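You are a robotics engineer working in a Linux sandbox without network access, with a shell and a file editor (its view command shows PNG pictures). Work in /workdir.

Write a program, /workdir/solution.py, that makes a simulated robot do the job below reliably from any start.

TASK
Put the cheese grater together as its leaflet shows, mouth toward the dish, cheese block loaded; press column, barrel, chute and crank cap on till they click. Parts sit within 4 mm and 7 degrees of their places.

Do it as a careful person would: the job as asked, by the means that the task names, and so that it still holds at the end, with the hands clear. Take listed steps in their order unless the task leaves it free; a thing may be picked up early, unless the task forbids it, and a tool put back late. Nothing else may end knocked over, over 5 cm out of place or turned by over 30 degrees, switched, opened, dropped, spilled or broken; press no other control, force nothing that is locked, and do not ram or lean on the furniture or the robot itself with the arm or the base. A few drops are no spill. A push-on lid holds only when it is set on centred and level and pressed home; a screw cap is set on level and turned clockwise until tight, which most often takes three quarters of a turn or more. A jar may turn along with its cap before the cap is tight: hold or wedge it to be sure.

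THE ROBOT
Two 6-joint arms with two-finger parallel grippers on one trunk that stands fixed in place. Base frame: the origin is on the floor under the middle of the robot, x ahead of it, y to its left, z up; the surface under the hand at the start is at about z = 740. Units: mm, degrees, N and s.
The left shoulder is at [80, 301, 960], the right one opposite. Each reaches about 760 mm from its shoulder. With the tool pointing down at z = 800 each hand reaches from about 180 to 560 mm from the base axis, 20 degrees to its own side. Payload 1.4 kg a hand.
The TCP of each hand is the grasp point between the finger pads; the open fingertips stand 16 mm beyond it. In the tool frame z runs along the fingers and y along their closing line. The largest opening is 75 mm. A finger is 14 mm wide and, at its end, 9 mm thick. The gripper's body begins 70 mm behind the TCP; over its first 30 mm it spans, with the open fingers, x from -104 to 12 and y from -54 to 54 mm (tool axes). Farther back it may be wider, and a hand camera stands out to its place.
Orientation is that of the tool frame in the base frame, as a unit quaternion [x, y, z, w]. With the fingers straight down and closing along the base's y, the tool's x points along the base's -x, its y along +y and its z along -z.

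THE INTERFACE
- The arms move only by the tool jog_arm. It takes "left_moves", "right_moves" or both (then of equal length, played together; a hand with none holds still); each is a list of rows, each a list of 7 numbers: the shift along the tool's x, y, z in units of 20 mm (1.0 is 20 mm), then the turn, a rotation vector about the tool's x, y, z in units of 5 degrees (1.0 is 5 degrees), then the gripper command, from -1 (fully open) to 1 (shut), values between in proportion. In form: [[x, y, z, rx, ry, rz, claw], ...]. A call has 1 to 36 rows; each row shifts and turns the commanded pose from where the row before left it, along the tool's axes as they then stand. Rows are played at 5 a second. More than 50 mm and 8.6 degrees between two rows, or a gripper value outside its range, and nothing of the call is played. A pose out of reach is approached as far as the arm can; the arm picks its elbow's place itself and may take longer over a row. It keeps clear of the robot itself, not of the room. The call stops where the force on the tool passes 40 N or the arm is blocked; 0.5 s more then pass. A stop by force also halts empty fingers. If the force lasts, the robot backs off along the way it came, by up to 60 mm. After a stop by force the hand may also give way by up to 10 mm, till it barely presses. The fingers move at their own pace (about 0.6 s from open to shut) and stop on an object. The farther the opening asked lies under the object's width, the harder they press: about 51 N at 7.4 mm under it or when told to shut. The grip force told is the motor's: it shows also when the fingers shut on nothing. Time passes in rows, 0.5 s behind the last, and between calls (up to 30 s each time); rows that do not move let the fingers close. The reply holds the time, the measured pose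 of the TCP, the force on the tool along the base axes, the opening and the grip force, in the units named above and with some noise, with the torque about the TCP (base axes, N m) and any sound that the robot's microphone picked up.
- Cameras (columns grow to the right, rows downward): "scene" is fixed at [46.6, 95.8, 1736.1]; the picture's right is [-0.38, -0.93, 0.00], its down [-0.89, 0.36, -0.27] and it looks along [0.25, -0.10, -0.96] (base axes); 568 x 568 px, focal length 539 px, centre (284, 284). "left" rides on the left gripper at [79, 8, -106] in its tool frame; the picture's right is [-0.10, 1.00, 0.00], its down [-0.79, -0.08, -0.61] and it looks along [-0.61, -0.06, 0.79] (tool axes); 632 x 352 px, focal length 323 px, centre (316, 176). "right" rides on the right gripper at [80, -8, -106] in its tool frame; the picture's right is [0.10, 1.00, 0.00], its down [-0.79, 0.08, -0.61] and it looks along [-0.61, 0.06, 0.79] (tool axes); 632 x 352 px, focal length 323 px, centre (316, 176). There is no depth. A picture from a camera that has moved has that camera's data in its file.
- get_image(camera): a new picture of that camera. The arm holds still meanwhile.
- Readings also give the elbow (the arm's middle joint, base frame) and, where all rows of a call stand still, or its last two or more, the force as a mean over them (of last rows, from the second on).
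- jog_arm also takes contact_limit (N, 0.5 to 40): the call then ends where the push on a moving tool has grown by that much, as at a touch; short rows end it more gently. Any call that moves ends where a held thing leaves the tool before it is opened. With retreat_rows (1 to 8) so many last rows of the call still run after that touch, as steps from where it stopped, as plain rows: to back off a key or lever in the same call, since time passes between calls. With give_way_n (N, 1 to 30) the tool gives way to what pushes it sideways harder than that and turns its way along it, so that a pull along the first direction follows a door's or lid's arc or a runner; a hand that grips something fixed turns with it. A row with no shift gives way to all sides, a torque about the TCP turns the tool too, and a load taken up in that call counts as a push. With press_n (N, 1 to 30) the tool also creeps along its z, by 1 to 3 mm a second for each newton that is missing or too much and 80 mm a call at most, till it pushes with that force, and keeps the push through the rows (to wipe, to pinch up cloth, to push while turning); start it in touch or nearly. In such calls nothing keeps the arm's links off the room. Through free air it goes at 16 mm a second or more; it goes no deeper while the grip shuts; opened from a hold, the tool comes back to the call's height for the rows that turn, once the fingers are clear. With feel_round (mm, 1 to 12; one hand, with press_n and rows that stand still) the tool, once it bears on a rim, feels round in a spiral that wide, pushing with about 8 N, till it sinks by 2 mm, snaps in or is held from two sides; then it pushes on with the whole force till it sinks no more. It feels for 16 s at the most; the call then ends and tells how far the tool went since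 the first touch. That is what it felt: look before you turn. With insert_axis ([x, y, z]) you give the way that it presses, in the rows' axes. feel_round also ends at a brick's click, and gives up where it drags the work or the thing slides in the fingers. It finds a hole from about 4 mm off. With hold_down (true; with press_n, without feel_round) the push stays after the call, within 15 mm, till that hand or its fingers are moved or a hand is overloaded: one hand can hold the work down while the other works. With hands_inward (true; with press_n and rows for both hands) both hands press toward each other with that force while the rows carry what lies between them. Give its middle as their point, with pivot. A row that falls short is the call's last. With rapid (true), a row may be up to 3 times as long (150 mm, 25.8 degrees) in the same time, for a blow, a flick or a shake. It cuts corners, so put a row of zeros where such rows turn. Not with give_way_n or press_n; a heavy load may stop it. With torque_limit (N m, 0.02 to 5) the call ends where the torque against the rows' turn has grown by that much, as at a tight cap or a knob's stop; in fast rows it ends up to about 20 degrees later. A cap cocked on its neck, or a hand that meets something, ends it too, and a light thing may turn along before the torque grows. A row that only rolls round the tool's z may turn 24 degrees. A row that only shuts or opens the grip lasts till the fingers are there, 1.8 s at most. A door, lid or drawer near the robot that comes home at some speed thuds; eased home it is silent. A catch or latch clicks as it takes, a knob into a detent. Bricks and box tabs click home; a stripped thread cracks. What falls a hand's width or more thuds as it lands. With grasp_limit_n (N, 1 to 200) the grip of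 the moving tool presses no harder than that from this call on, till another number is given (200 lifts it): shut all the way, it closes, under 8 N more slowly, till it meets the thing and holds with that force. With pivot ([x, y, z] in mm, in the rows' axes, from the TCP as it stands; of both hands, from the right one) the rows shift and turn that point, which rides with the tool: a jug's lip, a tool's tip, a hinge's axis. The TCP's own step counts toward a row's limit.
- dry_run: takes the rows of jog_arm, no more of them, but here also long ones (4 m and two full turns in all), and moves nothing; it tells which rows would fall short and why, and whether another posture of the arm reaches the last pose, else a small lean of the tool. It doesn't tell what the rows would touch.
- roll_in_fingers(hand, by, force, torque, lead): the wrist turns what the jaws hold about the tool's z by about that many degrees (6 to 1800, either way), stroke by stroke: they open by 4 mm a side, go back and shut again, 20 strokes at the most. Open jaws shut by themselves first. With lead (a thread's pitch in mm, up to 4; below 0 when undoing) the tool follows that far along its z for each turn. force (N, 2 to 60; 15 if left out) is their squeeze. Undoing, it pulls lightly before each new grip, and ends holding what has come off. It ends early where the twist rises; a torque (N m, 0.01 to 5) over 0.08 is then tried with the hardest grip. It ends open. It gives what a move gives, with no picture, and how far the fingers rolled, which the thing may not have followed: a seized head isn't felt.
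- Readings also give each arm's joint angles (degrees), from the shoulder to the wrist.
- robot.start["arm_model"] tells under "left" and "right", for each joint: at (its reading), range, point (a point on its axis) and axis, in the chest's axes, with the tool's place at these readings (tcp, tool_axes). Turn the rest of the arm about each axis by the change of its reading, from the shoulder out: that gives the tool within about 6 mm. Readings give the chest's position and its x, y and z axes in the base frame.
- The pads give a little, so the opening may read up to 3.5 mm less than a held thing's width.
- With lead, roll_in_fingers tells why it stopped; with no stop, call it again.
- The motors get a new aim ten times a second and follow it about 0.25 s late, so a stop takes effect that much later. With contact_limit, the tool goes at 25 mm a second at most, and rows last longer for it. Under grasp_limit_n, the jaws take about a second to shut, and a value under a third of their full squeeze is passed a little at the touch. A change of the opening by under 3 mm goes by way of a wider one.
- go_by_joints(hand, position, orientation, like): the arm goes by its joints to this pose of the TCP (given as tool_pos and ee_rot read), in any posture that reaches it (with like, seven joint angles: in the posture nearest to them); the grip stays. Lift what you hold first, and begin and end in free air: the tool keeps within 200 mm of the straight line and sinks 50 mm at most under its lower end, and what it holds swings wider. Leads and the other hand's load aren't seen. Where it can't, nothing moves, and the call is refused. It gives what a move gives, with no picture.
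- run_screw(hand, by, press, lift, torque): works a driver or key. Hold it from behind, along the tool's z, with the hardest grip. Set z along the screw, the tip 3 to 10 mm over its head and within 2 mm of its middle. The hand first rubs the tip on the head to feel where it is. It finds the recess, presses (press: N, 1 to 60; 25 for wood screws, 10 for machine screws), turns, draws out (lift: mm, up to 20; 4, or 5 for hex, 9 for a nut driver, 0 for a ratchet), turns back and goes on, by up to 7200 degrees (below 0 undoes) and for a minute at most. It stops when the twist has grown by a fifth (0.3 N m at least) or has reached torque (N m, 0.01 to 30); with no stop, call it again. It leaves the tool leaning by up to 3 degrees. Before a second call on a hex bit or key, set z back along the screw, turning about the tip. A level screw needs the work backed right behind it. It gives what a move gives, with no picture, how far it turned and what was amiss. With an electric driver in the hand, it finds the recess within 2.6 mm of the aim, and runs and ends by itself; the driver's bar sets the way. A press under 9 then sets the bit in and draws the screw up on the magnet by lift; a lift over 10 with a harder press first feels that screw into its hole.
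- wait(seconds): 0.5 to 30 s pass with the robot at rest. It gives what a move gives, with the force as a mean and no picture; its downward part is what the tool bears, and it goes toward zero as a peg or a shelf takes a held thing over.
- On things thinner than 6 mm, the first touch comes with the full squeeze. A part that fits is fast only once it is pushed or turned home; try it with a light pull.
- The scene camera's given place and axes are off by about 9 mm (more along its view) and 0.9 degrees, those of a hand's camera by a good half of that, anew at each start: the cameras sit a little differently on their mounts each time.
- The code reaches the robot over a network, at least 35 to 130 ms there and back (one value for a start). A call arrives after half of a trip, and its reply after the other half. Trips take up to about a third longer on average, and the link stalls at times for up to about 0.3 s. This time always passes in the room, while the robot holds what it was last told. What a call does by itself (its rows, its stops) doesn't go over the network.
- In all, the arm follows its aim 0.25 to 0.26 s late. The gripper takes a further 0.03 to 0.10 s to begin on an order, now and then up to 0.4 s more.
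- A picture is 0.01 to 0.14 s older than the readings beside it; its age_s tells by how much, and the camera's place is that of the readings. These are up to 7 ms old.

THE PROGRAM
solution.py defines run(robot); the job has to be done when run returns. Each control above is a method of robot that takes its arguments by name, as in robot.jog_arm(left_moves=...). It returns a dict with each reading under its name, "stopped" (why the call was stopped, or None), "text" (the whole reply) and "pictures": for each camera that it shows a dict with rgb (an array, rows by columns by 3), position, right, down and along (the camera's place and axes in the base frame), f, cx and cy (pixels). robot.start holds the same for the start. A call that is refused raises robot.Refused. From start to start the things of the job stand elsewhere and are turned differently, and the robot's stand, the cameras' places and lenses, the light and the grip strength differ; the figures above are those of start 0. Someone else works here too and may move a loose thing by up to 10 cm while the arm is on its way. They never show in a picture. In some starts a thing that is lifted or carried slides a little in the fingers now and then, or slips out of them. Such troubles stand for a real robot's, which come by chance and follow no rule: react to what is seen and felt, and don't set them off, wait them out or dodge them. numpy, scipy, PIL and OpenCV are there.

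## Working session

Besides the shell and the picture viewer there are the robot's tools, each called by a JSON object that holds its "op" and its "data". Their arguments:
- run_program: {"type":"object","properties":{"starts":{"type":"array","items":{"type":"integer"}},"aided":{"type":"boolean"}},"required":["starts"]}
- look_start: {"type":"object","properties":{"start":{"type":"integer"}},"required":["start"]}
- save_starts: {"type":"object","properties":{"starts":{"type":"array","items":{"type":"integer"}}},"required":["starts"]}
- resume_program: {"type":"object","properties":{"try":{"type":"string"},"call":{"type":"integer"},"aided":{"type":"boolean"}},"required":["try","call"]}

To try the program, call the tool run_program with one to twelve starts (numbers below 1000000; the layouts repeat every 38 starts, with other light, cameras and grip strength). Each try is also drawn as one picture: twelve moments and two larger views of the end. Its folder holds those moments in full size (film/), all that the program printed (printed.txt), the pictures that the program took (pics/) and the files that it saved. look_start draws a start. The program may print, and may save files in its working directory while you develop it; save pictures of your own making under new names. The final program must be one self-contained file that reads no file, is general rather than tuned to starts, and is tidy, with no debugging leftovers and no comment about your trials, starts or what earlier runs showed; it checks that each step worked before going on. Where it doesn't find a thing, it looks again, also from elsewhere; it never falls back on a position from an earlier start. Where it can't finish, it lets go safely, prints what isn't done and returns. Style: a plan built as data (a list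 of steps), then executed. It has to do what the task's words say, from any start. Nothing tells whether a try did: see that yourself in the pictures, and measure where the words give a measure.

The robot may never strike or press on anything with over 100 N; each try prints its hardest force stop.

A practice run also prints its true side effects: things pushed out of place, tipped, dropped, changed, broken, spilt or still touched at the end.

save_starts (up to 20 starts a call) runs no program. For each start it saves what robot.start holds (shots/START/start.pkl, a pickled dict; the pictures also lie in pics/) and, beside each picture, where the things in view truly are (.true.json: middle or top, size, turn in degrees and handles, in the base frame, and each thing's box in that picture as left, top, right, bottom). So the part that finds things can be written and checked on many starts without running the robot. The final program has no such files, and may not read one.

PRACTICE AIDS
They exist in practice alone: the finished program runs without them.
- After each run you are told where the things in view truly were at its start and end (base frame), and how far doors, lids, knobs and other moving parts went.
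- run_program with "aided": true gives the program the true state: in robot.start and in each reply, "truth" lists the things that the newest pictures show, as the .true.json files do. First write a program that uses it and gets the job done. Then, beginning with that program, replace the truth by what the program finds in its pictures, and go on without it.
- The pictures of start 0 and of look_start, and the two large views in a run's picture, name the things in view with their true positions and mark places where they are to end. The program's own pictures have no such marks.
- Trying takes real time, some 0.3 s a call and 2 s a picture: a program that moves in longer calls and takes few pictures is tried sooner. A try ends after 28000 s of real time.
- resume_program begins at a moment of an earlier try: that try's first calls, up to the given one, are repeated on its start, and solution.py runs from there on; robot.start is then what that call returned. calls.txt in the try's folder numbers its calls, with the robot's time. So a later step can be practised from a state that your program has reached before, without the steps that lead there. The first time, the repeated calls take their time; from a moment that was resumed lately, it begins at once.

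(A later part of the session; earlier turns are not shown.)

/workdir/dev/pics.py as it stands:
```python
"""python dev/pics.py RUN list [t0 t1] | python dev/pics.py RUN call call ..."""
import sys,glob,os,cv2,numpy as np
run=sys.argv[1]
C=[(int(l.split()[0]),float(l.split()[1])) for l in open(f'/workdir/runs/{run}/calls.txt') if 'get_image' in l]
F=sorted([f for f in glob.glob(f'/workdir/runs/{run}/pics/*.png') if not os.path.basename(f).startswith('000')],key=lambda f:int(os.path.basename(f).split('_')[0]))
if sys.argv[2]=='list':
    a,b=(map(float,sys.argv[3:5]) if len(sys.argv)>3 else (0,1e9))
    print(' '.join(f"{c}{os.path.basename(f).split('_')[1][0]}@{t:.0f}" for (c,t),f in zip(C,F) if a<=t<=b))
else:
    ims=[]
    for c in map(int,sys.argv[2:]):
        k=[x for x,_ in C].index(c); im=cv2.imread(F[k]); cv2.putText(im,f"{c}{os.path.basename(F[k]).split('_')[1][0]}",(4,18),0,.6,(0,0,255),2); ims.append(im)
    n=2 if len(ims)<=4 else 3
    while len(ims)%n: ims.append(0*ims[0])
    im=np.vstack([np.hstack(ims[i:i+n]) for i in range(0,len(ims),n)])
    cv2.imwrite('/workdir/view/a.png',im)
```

View /workdir/view/b.png

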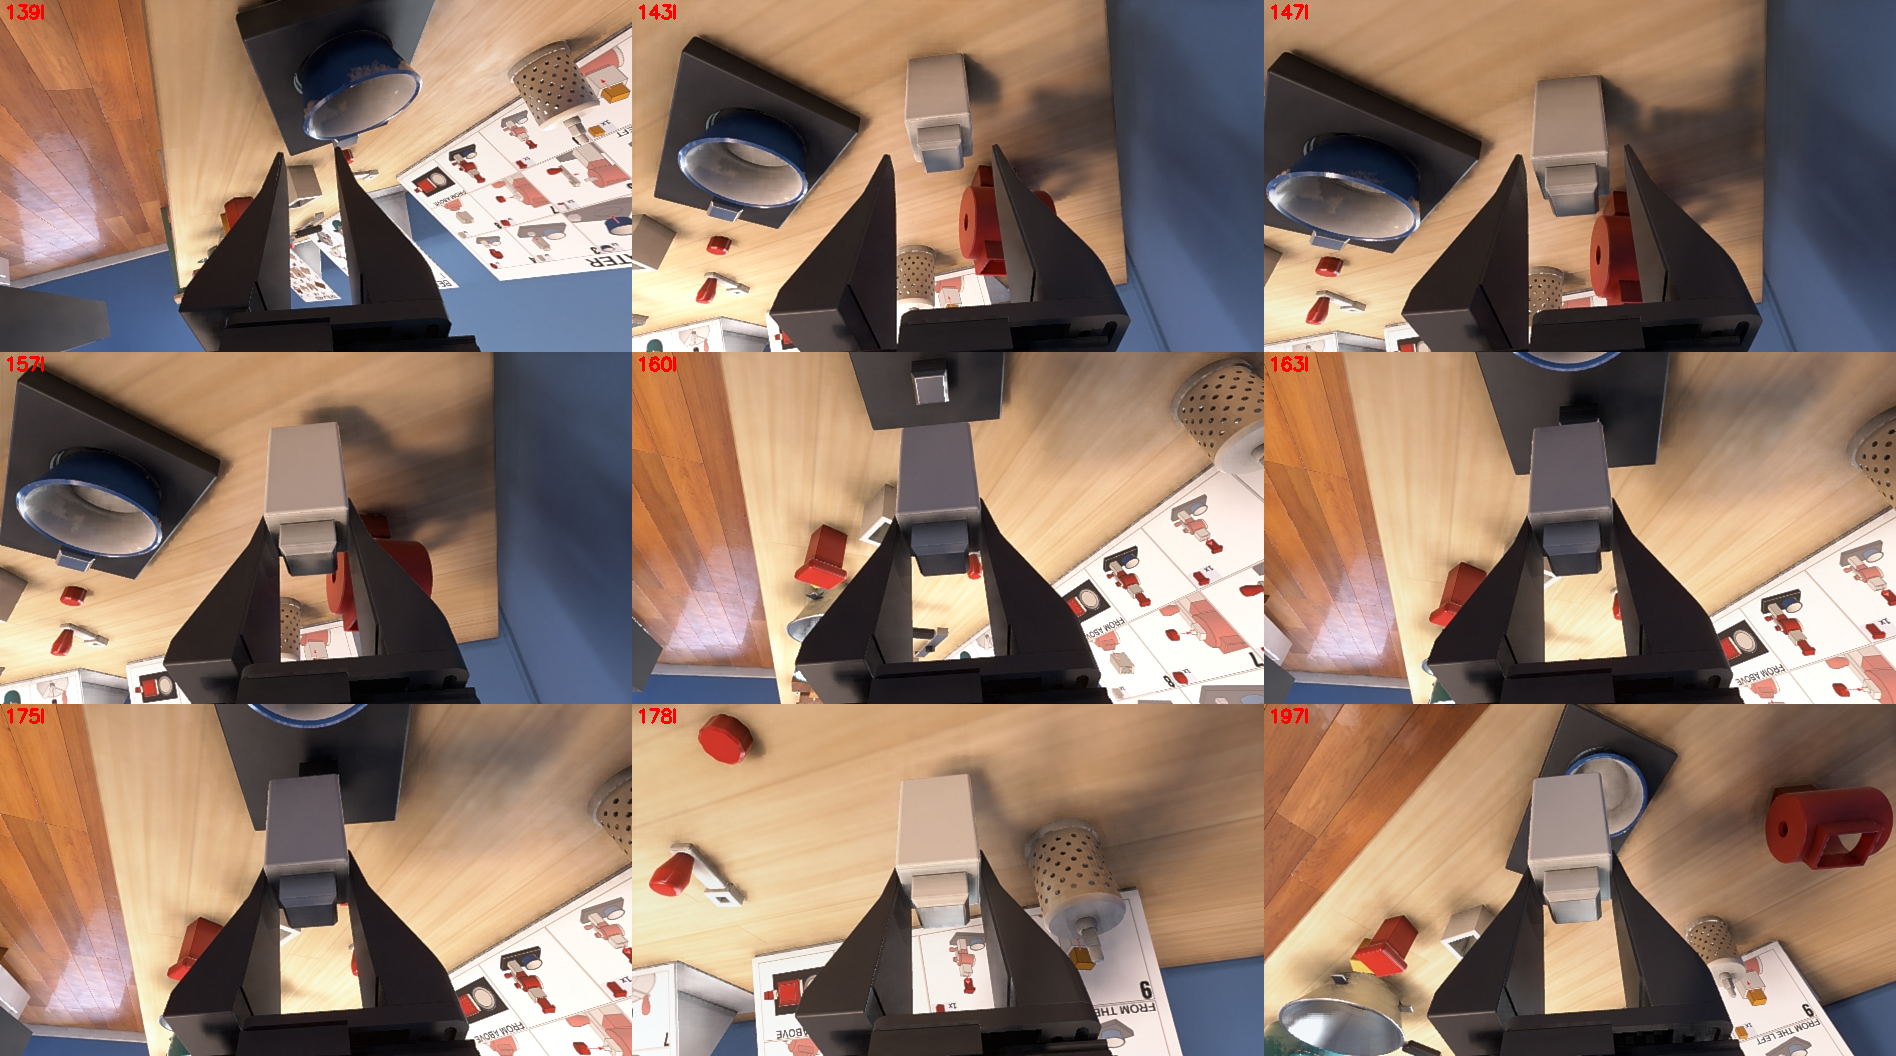

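View /workdir/view/c.png

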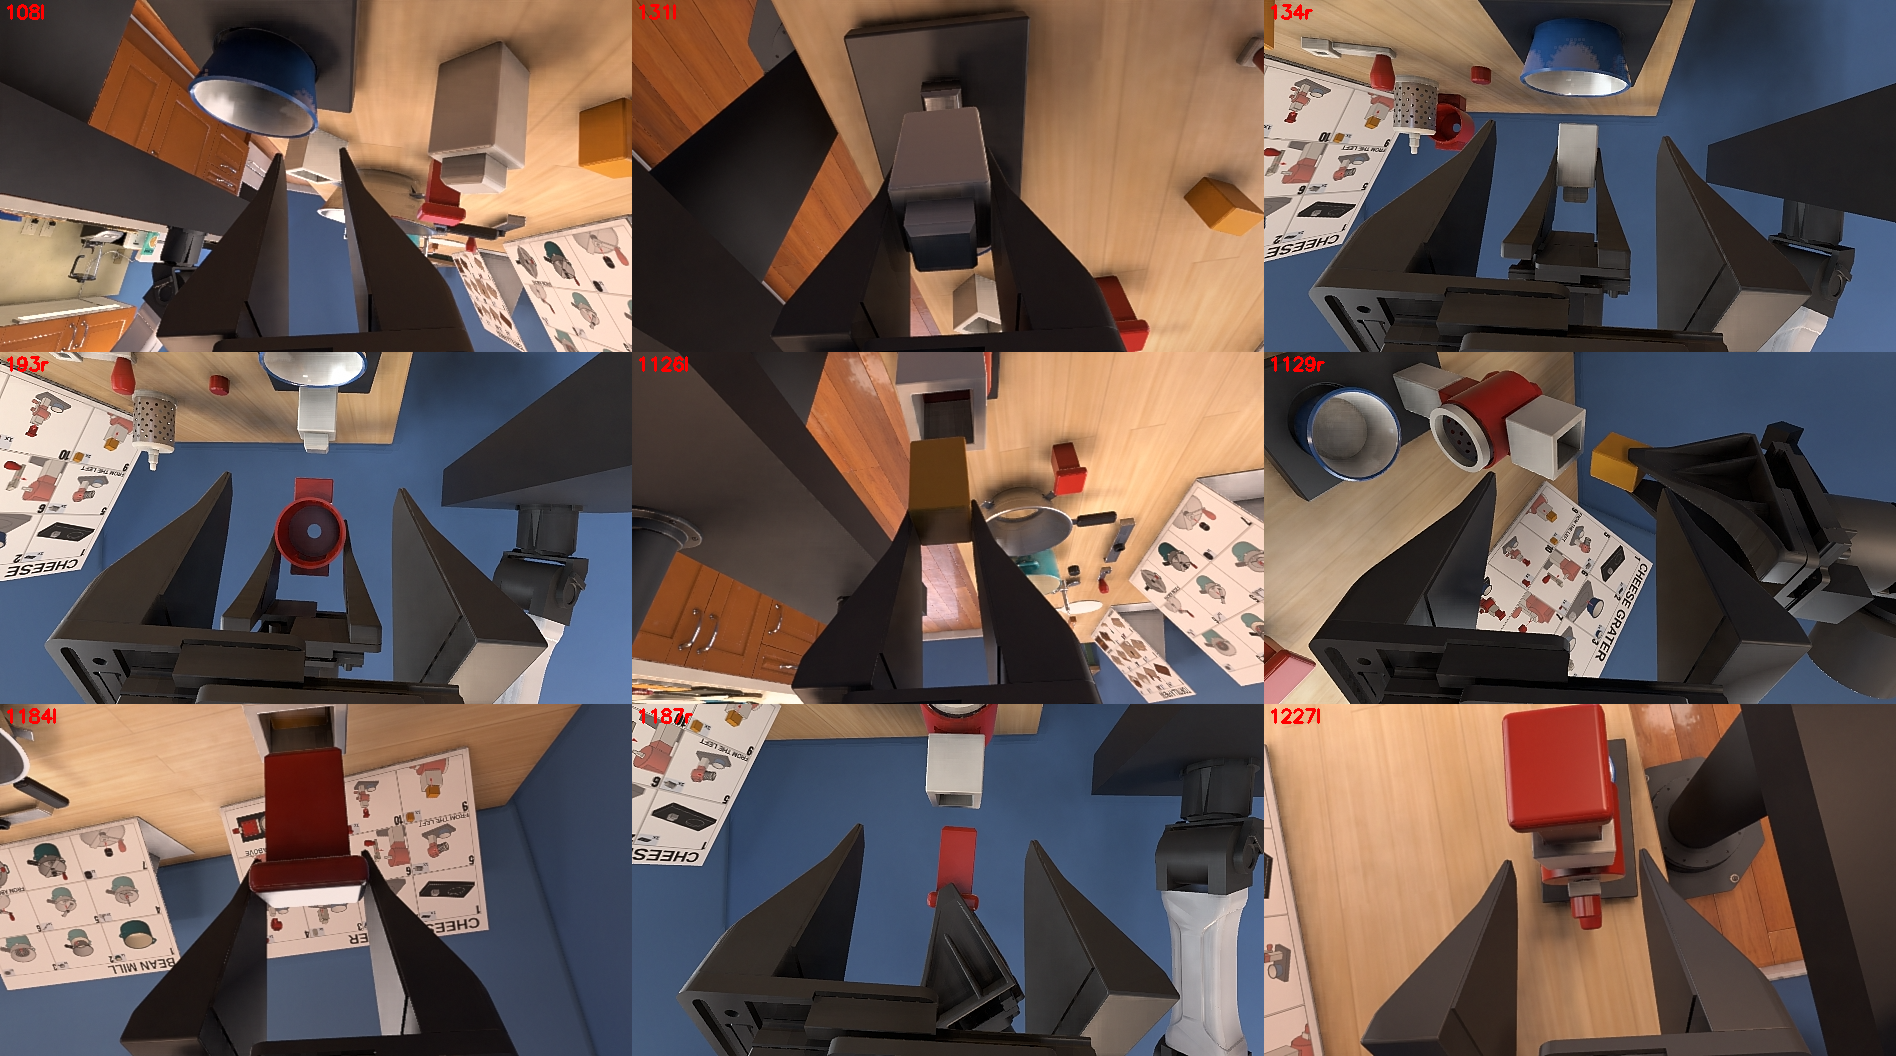

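```bash
cd /workdir; export OMP_NUM_THREADS=1 OPENBLAS_NUM_THREADS=1; rm -f view/*.png; python dev/pics.py 042_start399 201 204 206 208 212 221 231 239 276; mv view/a.png view/b.png; cat src/i_driver.py
```

```text
# ---------------------------------------------------------------- moving the arms

class Hand(Linkage):
    """One arm. Each joint trails its aim by `lag` degrees: by its friction, and by what it pushes.

    `haven` is a pose in free air to which the hand can go straight back."""

    FRICTION = np.array([0.08, 0.16, 0.15, 0.6, 0.55, 0.5])
    STIFFNESS = np.array([6, 6, 6, 0.45, 0.45, 0.45])

    def __init__(self, belief, name, start):
        super().__init__(belief, SIDES[name])
        self.name, self.claw, self.lag = name, -1.0, np.zeros(6)
        self.held, self.move, self.grip = None, None, 0.0
        self.read(start)
        self.haven = self.world()
        picture = start["pictures"][name]
        given = pose(picture["position"], Rotation.from_matrix(np.c_[picture["right"], picture["down"], picture["along"]]).as_matrix())
        self.camera = Body(belief)
        self.camera.put(self, inv(self.reading) @ given, spread(3, 3, 7, 0.3, 0.3, 0.3))

    def read(self, reply):
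        self.reading = pose(reply[self.name + "_tool_pos"], Rotation.from_quat(reply[self.name + "_ee_rot"]).as_matrix())
        self.angles = np.delete(reply[self.name + "_joint angles"], 2)
        self.gap = max(reply[self.name + "_finger_gap"], 0.0)
        self.force = np.array(reply[self.name + "_contact_force"])
        q = joints_for(self.side, self.reading)
        self.moved_to(q if np.isfinite(q).all() else self.angles)

    def notice_loss(self):
        """Gives up what it held if the fingers have shut on nothing; tells whether they have."""
        lost = self.held is not None and self.gap < 2
        if lost:
            self.held.lose(toppled=True)
            self.held = None
        return lost

    def load_balls(self):
        """The balls of the fingers and of what they hold."""
        load = [carried(self.held.local, self.held.shape.balls)] if self.held else []
        return np.vstack([finger_balls(self.gap), *load])

    def balls(self):
        return arm_balls(self.frames, self.load_balls())

    def idle_lag(self, turns=0.0):
        return np.clip(self.lag + turns, -self.FRICTION, self.FRICTION)

    def hang_free(self, travelled):
        """Takes it that the tool touches nothing. The aims scatter from move to move, so a short one tells only a share."""
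        self.lag += min(0.3 + travelled / 22, 1) * (self.idle_lag() - self.lag)

    def turns_for(self, target, point, force=np.zeros(3)):
        """How the aims must change for a point of the tool to reach its place in a true pose, and to push there.

        A wrist joint is not turned back for a trifle: the big joints make up for it."""
        here = apply(self.world(), point)
        levers = np.array([np.cross(T[:3, :3] @ axis, here - T[:3, 3]) for T, axis in zip(self.frames, joint_axes(self.side))]).T
        turns = self.joints_at(target) - self.joints_at(self.world())
        if not np.isfinite(turns).all():
            raise Setback(f"the {self.name} hand does not reach there")
        turns[3:] *= ((turns * self.lag > 0) | (np.abs(turns) > 0.5))[3:]
        miss = apply(target, point) - apply(self.frames_at(self.q + turns)[-1], point)
        turns[:3] += np.linalg.lstsq(np.radians(levers[:, :3]), miss, rcond=0.06)[0]
        turns += force @ levers / 1000 / self.STIFFNESS
        return np.where(np.abs(turns) > 0.02, turns + self.FRICTION * np.sign(turns), self.idle_lag()) - self.lag


@dataclass
class Track:
    """A hand's straight way to a true pose of its TCP. `point` of the tool is kept on it, and pushes with `push`.

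    `backing` is the track of another hand that holds against the push; the aim lies `bias` beside the track."""
    hand: Hand
    end: np.ndarray
    way: np.ndarray
    point: np.ndarray
    backing: "Track" = None
    push: float = 0.0
    idle: float = 2.5
    bias: np.ndarray = (0, 0, 0)

    def at(self, short):
        return pose(-short * self.way) @ self.end

    def miss(self):
        return apply(self.end, self.point) - apply(self.hand.world(), self.point)

    def short(self):
        return self.miss() @ self.way

    def aside(self):
        return self.miss() - self.short() * self.way

    def yield_sideways(self):
        """Moves the track over to where the point is."""
        self.end = pose(-self.aside()) @ self.end

    def resistance(self):
        return max(-self.hand.force @ self.way - self.idle, 0)

    def yielded(self):
        return max(self.backing.left(), 0) if self.backing else 0

    def gap(self):
        """How far there is to go, with what the backing has yielded."""
        return self.short() + self.yielded()

    def left(self):
        """How far there truly is to go, allowing also for the arm's bending."""
        return self.gap() + BENDING * self.resistance()

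    def turns(self, short):
        return self.hand.turns_for(pose(self.bias) @ self.at(short), self.point, self.push * self.way)


class Driver:
    """Plays paths on the robot and keeps the readings up to date."""

    ROW = np.array([20.0, 20, 20, 5, 5, 5])

    def __init__(self, robot, belief):
        self.robot, self.clicks, self.pops = robot, 0, 0
        self.hands = [Hand(belief, name, robot.start) for name in SIDES]

    def other(self, hand):
        return self.hands[hand is self.hands[0]]

    def listen(self, reply):
        """Counts the joints that have snapped shut, and those that have popped open."""
        heard = " ".join(line for line in reply["text"].splitlines() if line.startswith("heard"))
        self.clicks, self.pops = self.clicks + heard.count("snap"), self.pops + heard.count("pop")

    def jog(self, paths, still=1, **options):
        """Takes the aims of each hand's joints through a list of changes, and then stands still for some rows."""
        rows, angles = {}, {hand: hand.angles for hand in paths}
        for hand, path in paths.items():
            poses = linkage(hand.side, hand.q + hand.lag + np.vstack([np.zeros(6), *path]))[-1]
            steps = [to_step(step) for step in inv(poses[:-1]) @ poses[1:]] + [np.zeros(6)] * still
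            rows[hand.name + "_moves"] = [[*map(float, step / self.ROW), hand.claw] for step in steps]
        for first in range(0, len(steps), 36):
            try:
                reply = self.robot.jog_arm(**{name: moves[first:first + 36] for name, moves in rows.items()}, **options)
            except self.robot.Refused as refusal:
                raise Setback(f"a move was refused: {refusal}") from refusal
            for hand in self.hands:
                hand.read(reply)
            self.listen(reply)
            LOG("jog", self, rows, options, reply)  # dev
            if reply["stopped"]:
                for hand in paths:
                    hand.lag = np.zeros(6)
                if any(len(path) or hand.held for hand, path in paths.items()):
                    raise Setback(f"a move was stopped: {reply['stopped']}")
        for hand, path in paths.items():
            hand.lag = hand.lag + (path[-1] if len(path) else 0) - (hand.angles - angles[hand])

    def nudge(self, turns):
        """Changes the aims of each hand's joints in a straight line."""
        count = max(int(np.abs(turn * (1.5, 1.5, 1.3, 0.8, 0.7, 0.5)).max() / 2.5) for turn in turns.values()) + 1
        self.jog({hand: np.outer(np.arange(1, count + 1) / count, turn) for hand, turn in turns.items()})

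    def set_gap(self, hand, gap, **options):
        claw = float(np.clip(1 - 2 * gap / OPEN, -1, 1))
        if claw != hand.claw:
            hand.claw = claw
            self.jog({hand: []}, still=3, **options)

    def follow(self, hand, route):
        """Goes through joint angles in free air, easing in and out."""
        line = np.vstack([joint_line(a, b, 0.3) for a, b in zip(route, route[1:])])
        readings = linkage(hand.side, line)[-1]
        distances, angles = apart(readings[:-1], readings[1:])
        along = np.r_[0, np.cumsum(np.maximum(distances / (26 if hand.held else 36), angles / 6.5))]
        rows, at = [line[0]], 0.0
        while at < along[-1]:
            at += min(1, 0.35 + 0.5 * at, 0.2 + 0.4 * (along[-1] - at))
            rows.append(line[min(np.searchsorted(along, at), len(along) - 1)])
        hand.lag = hand.idle_lag()
        try:
            self.jog({hand: np.array(rows[1:] or rows) - line[0]})
        finally:
            hand.haven = hand.world()
        for turns in np.diff(rows, axis=0):
            hand.lag = hand.idle_lag(turns)

    def step_to(self, hand, target, point=np.zeros(3)):
        """One short move through free air to a true pose of the TCP."""
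        way = target[:3, 3] - hand.world()[:3, 3]
        self.nudge({hand: hand.turns_for(target, point)})
        LOG("step", self, hand, target, point)  # dev
        if norm(hand.force) > 13 and hand.force @ unit(way) < -8 and (target - hand.world())[:3, 3] @ unit(way) > 1.5:
            self.relax(hand)
            raise Setback(f"the {hand.name} hand met something")
        hand.hang_free(norm(way))

    def creep(self, hand, target, pace, point=np.zeros(3)):
        """Goes straight to a true pose in short moves, each of which makes up for the last one's error."""
        start = hand.world()
        step = to_step(inv(start) @ target)
        count = int(max(norm(step[:3]) / pace, norm(step[3:]) / 6)) + 1
        for k in range(1, count + 1):
            self.step_to(hand, start @ from_step(step * k / count), point)

    def line_up(self, track, short, within, pace):
        """Comes to a place on a track, with the track's point this near to the line."""
        self.creep(track.hand, track.at(short), pace, track.point)
        track.idle += min(track.resistance(), 6)
        for tries in range(8):
            misses = norm(track.aside()), 0.5 * abs(track.short() - short), 0.5 * apart(track.hand.world(), track.end)[1]
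            if max(misses) < within * (1 + 0.1 * tries):
                break
            self.step_to(track.hand, track.at(short), track.point)

    def slide(self, track, short, newtons, pace):
        """Goes on along a track till it is this short of the end, a joint is heard, or this force gets it no farther."""
        heard, stalls = self.clicks + self.pops, 0
        for _ in range(80):
            before = track.gap()
            if track.left() < short + 0.3 or self.clicks + self.pops > heard or stalls > 1 or track.resistance() > newtons + 2:
                break
            step = np.clip(track.left() - short, 0.8, pace)
            self.nudge({track.hand: track.turns(track.short() - step)})
            LOG("slide", self, track)  # dev
            if before - track.gap() > 0.45 * step:
                track.push, stalls = max(track.push - 1, 0), 0
            else:
                stalls += track.push >= newtons - 2
                track.push = min(1.15 * track.push + 1.5, newtons - 2)

    def feel_round(self, track, short, reach, twist):
        """Slides in a spiral over a rim, twisting to and fro, till the track goes on to this depth; tells whether it did."""
        hand, centre, yielded = track.hand, apply(track.end, track.point), track.yielded()
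        end, rim, first, drag, pops = track.end, track.gap(), unit(np.cross(track.way, (0.6, 0.5, 0.6))), 1.0, self.pops
        for k in range(int(np.pi * reach ** 2)):
            if track.left() < short or self.pops > pops:
                break
            radius, reached = np.sqrt((k + 1) / np.pi), min(track.gap(), rim)
            aside = radius * turning(360 * radius * track.way) @ first
            track.end = pose(centre + aside) @ spin(track.way, twist * np.sin(1.1 * k)) @ pose(-centre) @ end
            wanted = track.aside()
            self.nudge({hand: hand.turns_for(track.at(reached - yielded - 0.7), track.point, 1.5 * track.way + drag * unit(wanted))})
            drag = np.clip(drag + 1.5 * track.aside() @ wanted / (wanted @ wanted + 0.2) - 0.2, 0, 3.5)
            LOG("feel", self, track, aside, drag)  # dev
            if reached - track.gap() > 0.9:
                track.yield_sideways()
                self.slide(track, short - 1.5, 4, 1.5)
        track.yield_sideways()
        return track.left() < short

    def squeeze(self, track, newtons):
        """Pushes harder and harder till a joint is heard or the end is well passed. The backing keeps its place, and pushes no harder."""
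        backing, heard, excess = track.backing, self.clicks + self.pops, 0.0
        for side in (track, backing):
            side.yield_sideways()
            side.bias = np.zeros(3)
        for push in np.arange(2, newtons, 1.5):
            if self.clicks + self.pops > heard or track.left() < -5 or max(norm(hand.force) for hand in self.hands) > 29:
                break
            excess = np.clip(excess + 0.4 * (backing.resistance() - track.resistance() - 5), 0, 0.5 * push)
            track.push, backing.push = push, push - excess
            for side in (track, backing):
                side.bias = np.clip(side.bias + 0.5 * side.aside(), (-4, -4, -1), (4, 4, 1))
            self.nudge({track.hand: track.turns(track.short() - 0.5), backing.hand: backing.turns(-BENDING * backing.push)})
            LOG("slide", self, track)  # dev
            LOG("slide", self, backing)  # dev

    def pulls_free(self, track):
        """Whether a light pull takes a hand well back along its track."""
        back = Track(track.hand, track.at(track.short() + 12), -track.way, track.point)
        self.slide(back, 0, 4, 2)
        LOG("pull", self, round(back.short(), 1))  # dev
        free = back.short() < 3
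        self.relax(track.hand)
        return free

    def relax(self, *hands):
        """Takes the push off."""
        for share in (0.5, 0.7, 1, 1, 1):
            if all(np.all(np.abs(hand.lag) < hand.FRICTION + 0.08) for hand in hands):
                break
            self.nudge({hand: -share * hand.lag for hand in hands})

    def picture(self, hand):
        self.jog({hand: []})
        reply = self.robot.get_image(camera=hand.name)
        self.listen(reply)
        if "heard" in reply["text"]: LOG("heard in picture", self, reply["text"][-100:])  # dev
        picture = reply["pictures"][hand.name]
        return View(picture["rgb"], picture["f"], (picture["cx"] - 0.5, picture["cy"] - 0.5))
```

View /workdir/view/b.png

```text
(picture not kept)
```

```bash
cd /workdir; cat src/j_cell.py src/k_planner.py
```

```text
# ---------------------------------------------------------------- looking and travelling

SURVEY = (("right", 350, -200), ("right", 520, -130), ("right", 560, 50), ("right", 330, 40),
          ("left", 330, 330), ("left", 520, 330), ("left", 600, 200), ("left", 430, 150), ("left", 290, 170))
FRINGE = (("left", 260, 370), ("left", 250, 110), ("right", 250, -30), ("right", 260, -200))
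REST = np.array([0.0, -25, 102, 78, 90, 0])


class Cell(Driver):
    """The robot, with what it knows of its surroundings."""

    def __init__(self, robot):
        self.scene, self.room, self.rng = Scene(), Room(), np.random.default_rng(0)
        self.parts, self.belief, self.span = self.scene.parts, self.scene.belief, None
        super().__init__(robot, self.belief)

    def space(self, without=(), hand=None):
        """What is to be kept clear of: the room, the parts that are not in a hand, and the arm beside this one."""
        placed = [(part.shape, part.world()) for part in self.scene.known() if part not in without and part.bearer not in self.hands]
        if self.span is None:
            placed.append((CLUTTER, HERE))
        return Space(self.room, placed, self.other(hand).balls() if hand else None, [part.shape for part in self.loose()])

    def route(self, hand, goal, margin=18, swing=0):
        """A way for the arm, and for a ball of radius `swing` round the fingertips."""
        space, extra = self.space(hand=hand), hand.load_balls()

        def clearance(q):
            frames = hand.frames_at(q)
            swept = carried(frames[-1], [(0, 0, 8, swing)])
            return np.c_[space.clearance(arm_balls(frames, extra)), space.clearance(swept, table=False), own_clearance(frames)]

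        return find_route(clearance, hand.q, goal, self.rng, margin)

    def travel(self, hand, goal):
        """Goes through free air to these joint angles; on a long way, if it can, with room for what it holds to swing round in the fingers."""
        if leeway(goal) < -8:
            raise Setback(f"the {hand.name} hand does not reach there")
        far = hand.held and apart(hand.world(), hand.frames_at(goal)[-1])[0] > 60
        swings = [(18, norm(apply(hand.held.local, hand.held.shape.corners) - 8 * Z, axis=1).max() - 10)] if far else []
        for margin, swing in swings + [(18, 0), (11, 0), (5, 0)]:
            if route := self.route(hand, goal, margin, swing):
                return self.follow(hand, route)
        raise Setback(f"no way was found for the {hand.name} arm")

    def has_room(self, hand, target):
        joints = hand.joints_at(target)
        return leeway(joints) > 3 and self.space(hand=hand).clearance(arm_balls(hand.frames_at(joints), hand.load_balls())) > 10

    def go(self, hand, target):
        self.travel(hand, joints_for(hand.side, hand.reading_at(target)))

    def park(self, hand):
        if np.abs(hand.q - REST).max() > 5:
            self.travel(hand, REST)

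    def look(self, hand, seek=()):
        view = self.picture(hand)
        view.block_fingers(inv(hand.camera.local), hand.gap)
        view.screens = [(Screen(carried(inv(hand.camera.world()), self.other(hand).balls())), HERE)]
        matches = self.scene.study(view, hand.camera, seek)
        self.room.study(view, hand.camera.world(), [(part.shape, inv(hand.camera.world()) @ part.world()) for part in self.scene.known()])
        self.view = view
        if "hopper" in matches:
            self.room.mill = self.parts["hopper"].world()[1, 3] - 85
        LOG("look", self, hand, view, matches)  # dev
        return matches

    def find_fingers(self, hand):
        """Finds how the camera sits on the hand."""
        for gap in (0, 30, OPEN):
            self.set_gap(hand, gap)
            match = best_match(self.picture(hand), finger_shape(hand.gap), *self.belief.doubt(hand.camera, hand), [])
            LOG("fingers", self, hand, match)  # dev
            if match and match.support > 0.45:
                self.belief.learn(hand.camera, hand, match.seen_at, *match.evidence())

    def viewpoint(self, hand, point, distance, whim, side):
        """The joint angles from which the camera best sees a point from this side, in the upper half of its picture."""
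        heading = np.degrees(np.arctan2(*(point - shoulder(hand.side))[1::-1]))
        yaw, tilt, lean = grid(np.arange(-90, 91, 15), np.arange(-20, 61, 10), (-25, 0, 25)).T
        eye = apply(hand.camera.local, distance * unit((0, -0.22, 1)))
        tools = pose(point) @ spin(Z, heading) @ spin(X, lean) @ spin(Y, -tilt) @ spin(Z, yaw) @ DOWN @ pose(-eye)
        joints = hand.joints_at(tools)
        space, askew = self.space(hand=hand), np.abs(tilt + 5) + np.abs(lean)
        if side is not None:
            lines = unit((tools @ hand.camera.local)[:, :3, 3] - point)
            sight = np.r_[point, 0] + np.c_[lines, 0 * yaw][:, None] * np.linspace(60, distance, 8)[:, None]
            askew = 0.2 * askew + 90 * norm(lines - unit(side), axis=1) - 3 * np.minimum(space.clearance(sight), 10)
        costs = askew + 0.3 * np.abs(yaw) + whim * self.rng.normal(size=len(yaw))
        usable = np.flatnonzero(leeway(joints) > 6)
        if len(usable):
            frames = hand.frames_at(joints[usable])
            usable = usable[np.minimum(space.clearance(arm_balls(frames, hand.load_balls())), own_clearance(frames)) > 15]
        return joints[usable[costs[usable].argmin()]] if len(usable) else None

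    def look_at(self, hand, point, distance, whim=0, seek=(), side=None):
        for farther in (0, 40, 80, 140):
            joints = self.viewpoint(hand, np.array(point, float), distance + farther, whim, side)
            if joints is not None and (route := self.route(hand, joints)):
                self.follow(hand, route)
                return self.look(hand, seek)
        return {}

    def look_across(self, hand, point):
        """Looks at a point near one hand with the other hand's camera, across the first one's line of sight."""
        other = self.other(hand)
        across = unit(np.cross(point - hand.camera.world()[:3, 3], Z))
        across *= np.sign(across @ (shoulder(other.side) - shoulder(hand.side) - 200 * X))
        self.set_gap(other, OPEN)
        return self.look_at(other, point, 220, side=across + 0.5 * Z)

    def sweep(self, done, whim, seek=()):
        """Looks over the table, hand by hand, till `done` says that it is enough."""
        for name, x, y in SURVEY + FRINGE * (whim > 0):
            if done():
                return
            hand = self.hands[name == "right"]
            self.park(self.other(hand))
            self.look_at(hand, np.r_[(x, y) + whim * self.rng.normal(size=2), TABLE], 370 - whim, whim, seek)

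    def find_borders(self):
        """Looks again for the mill, the leaflet and the wall, if they have not been seen."""
        borders = ((1, 350, -250, lambda: self.parts["hopper"].sightings > 1), (1, 660, 20, lambda: self.room.seen(PALE)),
                   (0, 660, 180, lambda: self.room.seen(PALE)), (0, 450, 420, lambda: self.room.seen(BLUE)))
        for index, x, y, seen in borders * 3:
            if not seen():
                self.park(self.hands[1 - index])
                self.look_at(self.hands[index], np.r_[(x, y) + 20 * self.rng.normal(size=2), TABLE], 380, 15)

    def loose(self):
        return [part for part in self.scene.known() if part.bearer is None and part.name not in ("foot", "hopper")]

    def missing(self):
        return [part for part in self.parts.values()
                if part.name != "hopper" and (part.local is None or part.bearer is None and part.sightings < 2)]

    def parts_found(self):
        return self.span is not None and not self.missing()

    def find_parts(self):
        """Looks till every part has been seen twice: first where it last was, then all over the table."""
        if self.span is None:
            for hand in self.hands:
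                self.find_fingers(hand)
            self.sweep(lambda: False, 0)
            self.find_borders()
        for whim in (0, 20, 40):
            for part in self.missing() * 3:
                place = part.world()[:2, 3] if part.known() else part.last_place
                if part in self.missing() and place is not None:
                    hand = self.hands[int(place[1] < 60)]
                    self.park(self.other(hand))
                    self.look_at(hand, np.r_[place, TABLE], 320, 25)
            self.sweep(lambda: not self.missing(), whim + 10)
            for part in self.missing():
                if part.local is None and (whim or part.last_place is not None):
                    part.lose(toppled=True)
        if self.missing():
            raise Setback("not found: " + ", ".join(part.name for part in self.missing()))
        if self.span is None:
            places = [part.world()[:2, 3] for part in self.loose()]
            self.span = np.min(places, 0), np.max(places, 0)


CLUTTER = Shape()
CLUTTER.prism([(300, 500, 0), (300, 500, 105)], standing(500, 0, 0))
CLUTTER.done()
# ---------------------------------------------------------------- choosing hands, grasps and stops

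LIFT, STOP_COST = 45 * Z, 7.0
YAWS = spin(Z, np.arange(0, 360, 20))


@dataclass
class Move:
    """One carry: which hand takes the part by which of its grasps, and to which goal or first to which stop on the table.

    `tools` are the poses in which a hand will take or leave the part on its whole way; `balked` is whether a stop was blocked."""
    hand: Hand
    grasps: Grasps
    index: int
    score: float
    goal: int = None
    stop: np.ndarray = None
    origin: np.ndarray = None
    tools: np.ndarray = None
    balked: bool = False

    def __post_init__(self):
        self.grasp, self.width, self.gap = (values[self.index] for values in (self.grasps.poses, self.grasps.widths, self.grasps.gaps))


def dragging(start, ends, shares):
    """The poses at these shares of a straight drag over the table, to each of these ends."""
    ends, shares = inv(start) @ ends, np.array(shares)
    return start @ pose(ends[..., None, :3, 3] * shares[:, None]) @ spin(Z, yaw_of(ends)[..., None] * shares)


def assembled(stand):
    """The poses of the parts of the finished grater, in their order."""
    built = {"foot": stand}
    for seat in SEATS:
        built[seat.part] = built[seat.base] @ seat.at
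    return built


class Planner(Cell):
    def __init__(self, robot):
        super().__init__(robot)
        self.grasps = {name: Grasps(name, self.scene.shapes[name]) for name in GRIPS}
        self.restlessness, self.waiting = 0.0, []

    def spots(self, part, radius, shunned=None):
        """Spots on the table that are well apart from each other, and by this radius from the other things and some balls."""
        (near, right), (far, left) = self.span
        spots = grid(np.arange(near + max(radius - 25, 0), far + 1, 12), np.arange(right, left + 1, 12), [TABLE + 8])
        space = self.space([part])
        space.balls = shunned
        balls = np.c_[spots, np.full(len(spots), radius)][:, None] + np.outer((0, 2 * part.shape.middle[2] - 20), (0, 0, 1, 0))
        room = space.clearance(balls, 30, table=False)
        room -= 0.01 * norm(spots[:, :2] - (400, 60), axis=1)
        while room.max() > 3:
            spot = spots[room.argmax()]
            room[norm(spots - spot, axis=1) < 42] = 0
            yield standing(*spot[:2], 0)

    def stops(self, part, shunned=None):
        """For each free spot, the poses in which the part may be left there: upright, as it last lay, or a drum on its side."""
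        rests, radius = [YAWS[:5] if part.period == 1 else YAWS], norm(part.shape.corners[:, :2], axis=1).max()
        if part.name == "drum" or part.lay_at[2, 2] < 0.99:
            lying = spin(Y, 92.2) @ spin(Z, (0, 90, 180, 270)) if part.name == "drum" else part.lay_at
            rests += [*part.shape.resting(YAWS[:, None] @ lying)]
            radius = max(radius, 0.82 * part.shape.radius)
        for spot in self.spots(part, radius, shunned):
            places = spot @ np.vstack(rests)
            yield places[(self.room_for(part, places) > 0) | (places[:, 2, 2] > 0.99)]

    def room_for(self, part, places):
        return self.space([part]).clearance(carried(places, part.shape.balls), table=False)

    def choose(self, part, lift, goals, away, costs, stop_cost=STOP_COST, without=()):
        """The first carry on the best way of the part to one of these poses, if need be by way of the table."""
        grasps, space = self.grasps[part.name], self.space([part, *without])

        def rate(places, away):
            return np.hstack([grasps.rate(hand, space, places, away) for hand in self.hands])

        def weaker(a, b):
            return 0.8 * np.minimum(a, b) + 0.1 * (a + b)

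        taking, ending = rate(part.world()[None], lift)[0], rate(goals, away) - costs
        enough = weaker(taking.max(), ending.max()) - stop_cost - 2
        scores = weaker(taking, ending.max(0))
        stops, stopping = [HERE], np.full((1, len(scores)), -np.inf)
        onward, worth = stopping, ending.max(0)
        for tried, places in enumerate(self.stops(part)):
            if scores.max() >= enough - 0.7 * tried:
                break
            stops, stopping, worth = [*stops, *places], np.vstack([stopping, rate(places, LIFT)]), ending.max(0)
            for _ in range(3):
                onward = weaker(stopping, weaker(stopping, worth).max(1, keepdims=True)) - stop_cost
                worth = np.maximum(worth, onward.max(0))
            scores = weaker(taking, worth)
        first = (scores + self.restlessness * self.rng.random(len(scores))).argmax()
        LOG("choose", self, part, taking, ending, stops, scores)  # dev
        side, index = divmod(first, len(grasps.poses))
        move, way = Move(self.hands[side], grasps, index, scores[first]), [(part.world(), first)]
        while len(way) < 7 and ending[:, grasp := way[-1][1]].max() < onward[:, grasp].max():
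            stop = onward[:, grasp].argmax()
            way += [(stops[stop], grasp), (stops[stop], weaker(stopping[stop], worth).argmax())]
        move.goal, move.stop = ending[:, way[-1][1]].argmax(), way[1][0] if way[1:] else None
        move.tools = np.array([place @ grasps.poses[grasp % len(grasps.poses)] for place, grasp in (*way, (goals[move.goal], way[-1][1]))])
        return move

    def grater(self, stand, before):
        """The room with the grater on this stand, as far as it is built when the turn of some part comes."""
        built = assembled(stand)
        placed = [(self.parts[name].shape, built[name]) for name in list(built)[:list(built).index(before)]]
        return Space(self.room, placed + [(part.shape, part.world()) for part in self.scene.known() if part.name == "hopper"])

    def reach(self, part, places, space):
        return np.max([self.grasps[part.name].rate(hand, space, places, LIFT) for hand in self.hands], (0, 2))

    def reach_later(self, part, places, stand):
        """How well a part could be picked up from these places when its turn comes."""
        return self.reach(part, places, self.grater(stand, part.name))

    def choose_drag(self, part):
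        """A hand, its pose with the fingertips on top of a part, and the shift that takes the part farthest into the open."""
        there, grasps, space, drags = part.world(), self.grasps["top"], self.space([part]), 40 * spokes(16)
        ways, middle = pose(drags[:, None] * np.linspace(0, 1, 5)[:, None]) @ there, apply(there, part.shape.middle)
        room = space.clearance(carried(ways, part.shape.balls), table=False)
        gain = np.maximum(self.reach(part, np.array([there, *ways[:, -1]]), space), -10) + np.r_[room[0, 0], room[:, -1]]
        free = (room.min(1) > min(room[0, 0], 2) - 1.5) & (middle[0] + drags[:, 0] > min(self.span[0][0], middle[0]))
        inside = middle + grid(*[np.arange(-36, 37, 2)] * 3)
        inside = inside[part.shape.distance(apply(inv(there), inside)) < 0.5]
        behind = middle - 0.2 * part.shape.radius * unit(drags)
        tops = pose(inside[(inside[:, 2] - 0.4 * cdist(behind[:, :2], inside[:, :2])).argmax(1)])
        scores = np.array([np.minimum(*(grasps.rate(hand, space, at, LIFT) for at in (tops, pose(drags) @ tops))) for hand in self.hands])
        scores += np.where(free & (gain[1:] > gain[0] + 4), gain[1:] - gain[0], -np.inf)[:, None] - 0.1 * lean_of(grasps.poses @ DOWN)
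        if part.bearer or scores.max() < 0:
            raise Setback(f"no way was found to take the {part.name}")
        side, k, index = np.unravel_index(scores.argmax(), scores.shape)
        LOG("DRAG", self, part.name, middle, drags[k], gain[0], gain[k + 1], scores.max(), lean_of(grasps.poses[index] @ DOWN))  # dev
        return self.hands[side], tops[k] @ grasps.poses[index], drags[k]

    def hemmed_in(self):
        """The loose parts over which the grater would grow."""
        stand = self.parts["foot"].world()
        return [part for part in self.loose() if part.name != "dish"
                and self.reach_later(part, part.world()[None], stand)[0] < min(self.reach_later(part, part.world()[None], shift(y=999))[0] - 4, 24)]

    def ease(self, stand):
        """How well one hand could work at the crank and the other at the mouth, with the foot standing so."""
        built = assembled(stand)
        built["flange"], built["drum"], axis = built["drum"], built["drum"] @ shift(z=-9), built["drum"][:3, 2]

        def rate(name, hand, away):
            grasps, space = self.grasps[name], self.grater(stand, "crank" if name == "flange" else name)
            return grasps.rate(hand, space, built[name][None], away * axis)[0, grasps.standing | (away < 0)].max()

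        best = -np.inf
        for hand in self.hands:
            if (crank := rate("crank", hand, 45)) > 0:
                other = self.other(hand)
                best = max(best, min(crank, rate("cap", hand, 35), rate("flange", other, -20) + 4, rate("drum", other, -80)))
        return best

    def choose_stand(self):
        """The shortest drag of the foot to where the work is easy, and the loose parts that are in its way."""
        foot, grasps, loose = self.parts["foot"], self.grasps["foot"], self.loose()
        start = foot.world()
        yaws = [yaw_of(start), *grid((90, -90), (0, 12, -12, 24, -24)).sum(1)]
        x, y, yaw = grid(np.arange(260, 540, 20), np.arange(-60, 200, 20), yaws).T
        ways = dragging(start, standing(x, y, yaw), np.linspace(0, 1, 9))
        corners = apply(ways, foot.shape.corners[foot.shape.corners[:, 2] < 1])
        front = min(self.span[0][0] - 15, corners[0, 0, :, 0].min())
        clear = (self.room.distance(corners) > 25) & (corners[..., 0] > front) & (corners[..., 1] > self.room.mill + 185)
        into = inv(ways)
        hit = np.array([foot.shape.distance(apply(into, np.r_[apply(part.world(), part.shape.middle)[:2], TABLE + 5])).min(1)
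                        < norm(part.shape.corners[:, :2], axis=1).max() + 10 for part in loose]).T
        costs = np.add(*apart(start, ways[:, -1])) + 70 * hit.sum(1)
        for k in sorted(np.flatnonzero(clear[:, -1].all(1)), key=costs.__getitem__):
            if self.ease(ways[k, -1]) > 32:
                blockers = list(compress(loose, hit[k]))
                space = self.space([foot, *blockers, self.parts["dish"]] if self.parts["dish"].bearer else [foot, *blockers])
                scores = np.array([grasps.rate(hand, space, ways[k], 0 * Z).min(0) for hand in self.hands])
                if scores.max() > 15:
                    side, index = np.unravel_index(scores.argmax(), scores.shape)
                    return Move(self.hands[side], grasps, index, scores.max()), ways[k], blockers
        raise Setback("no better place was found for the foot")
```

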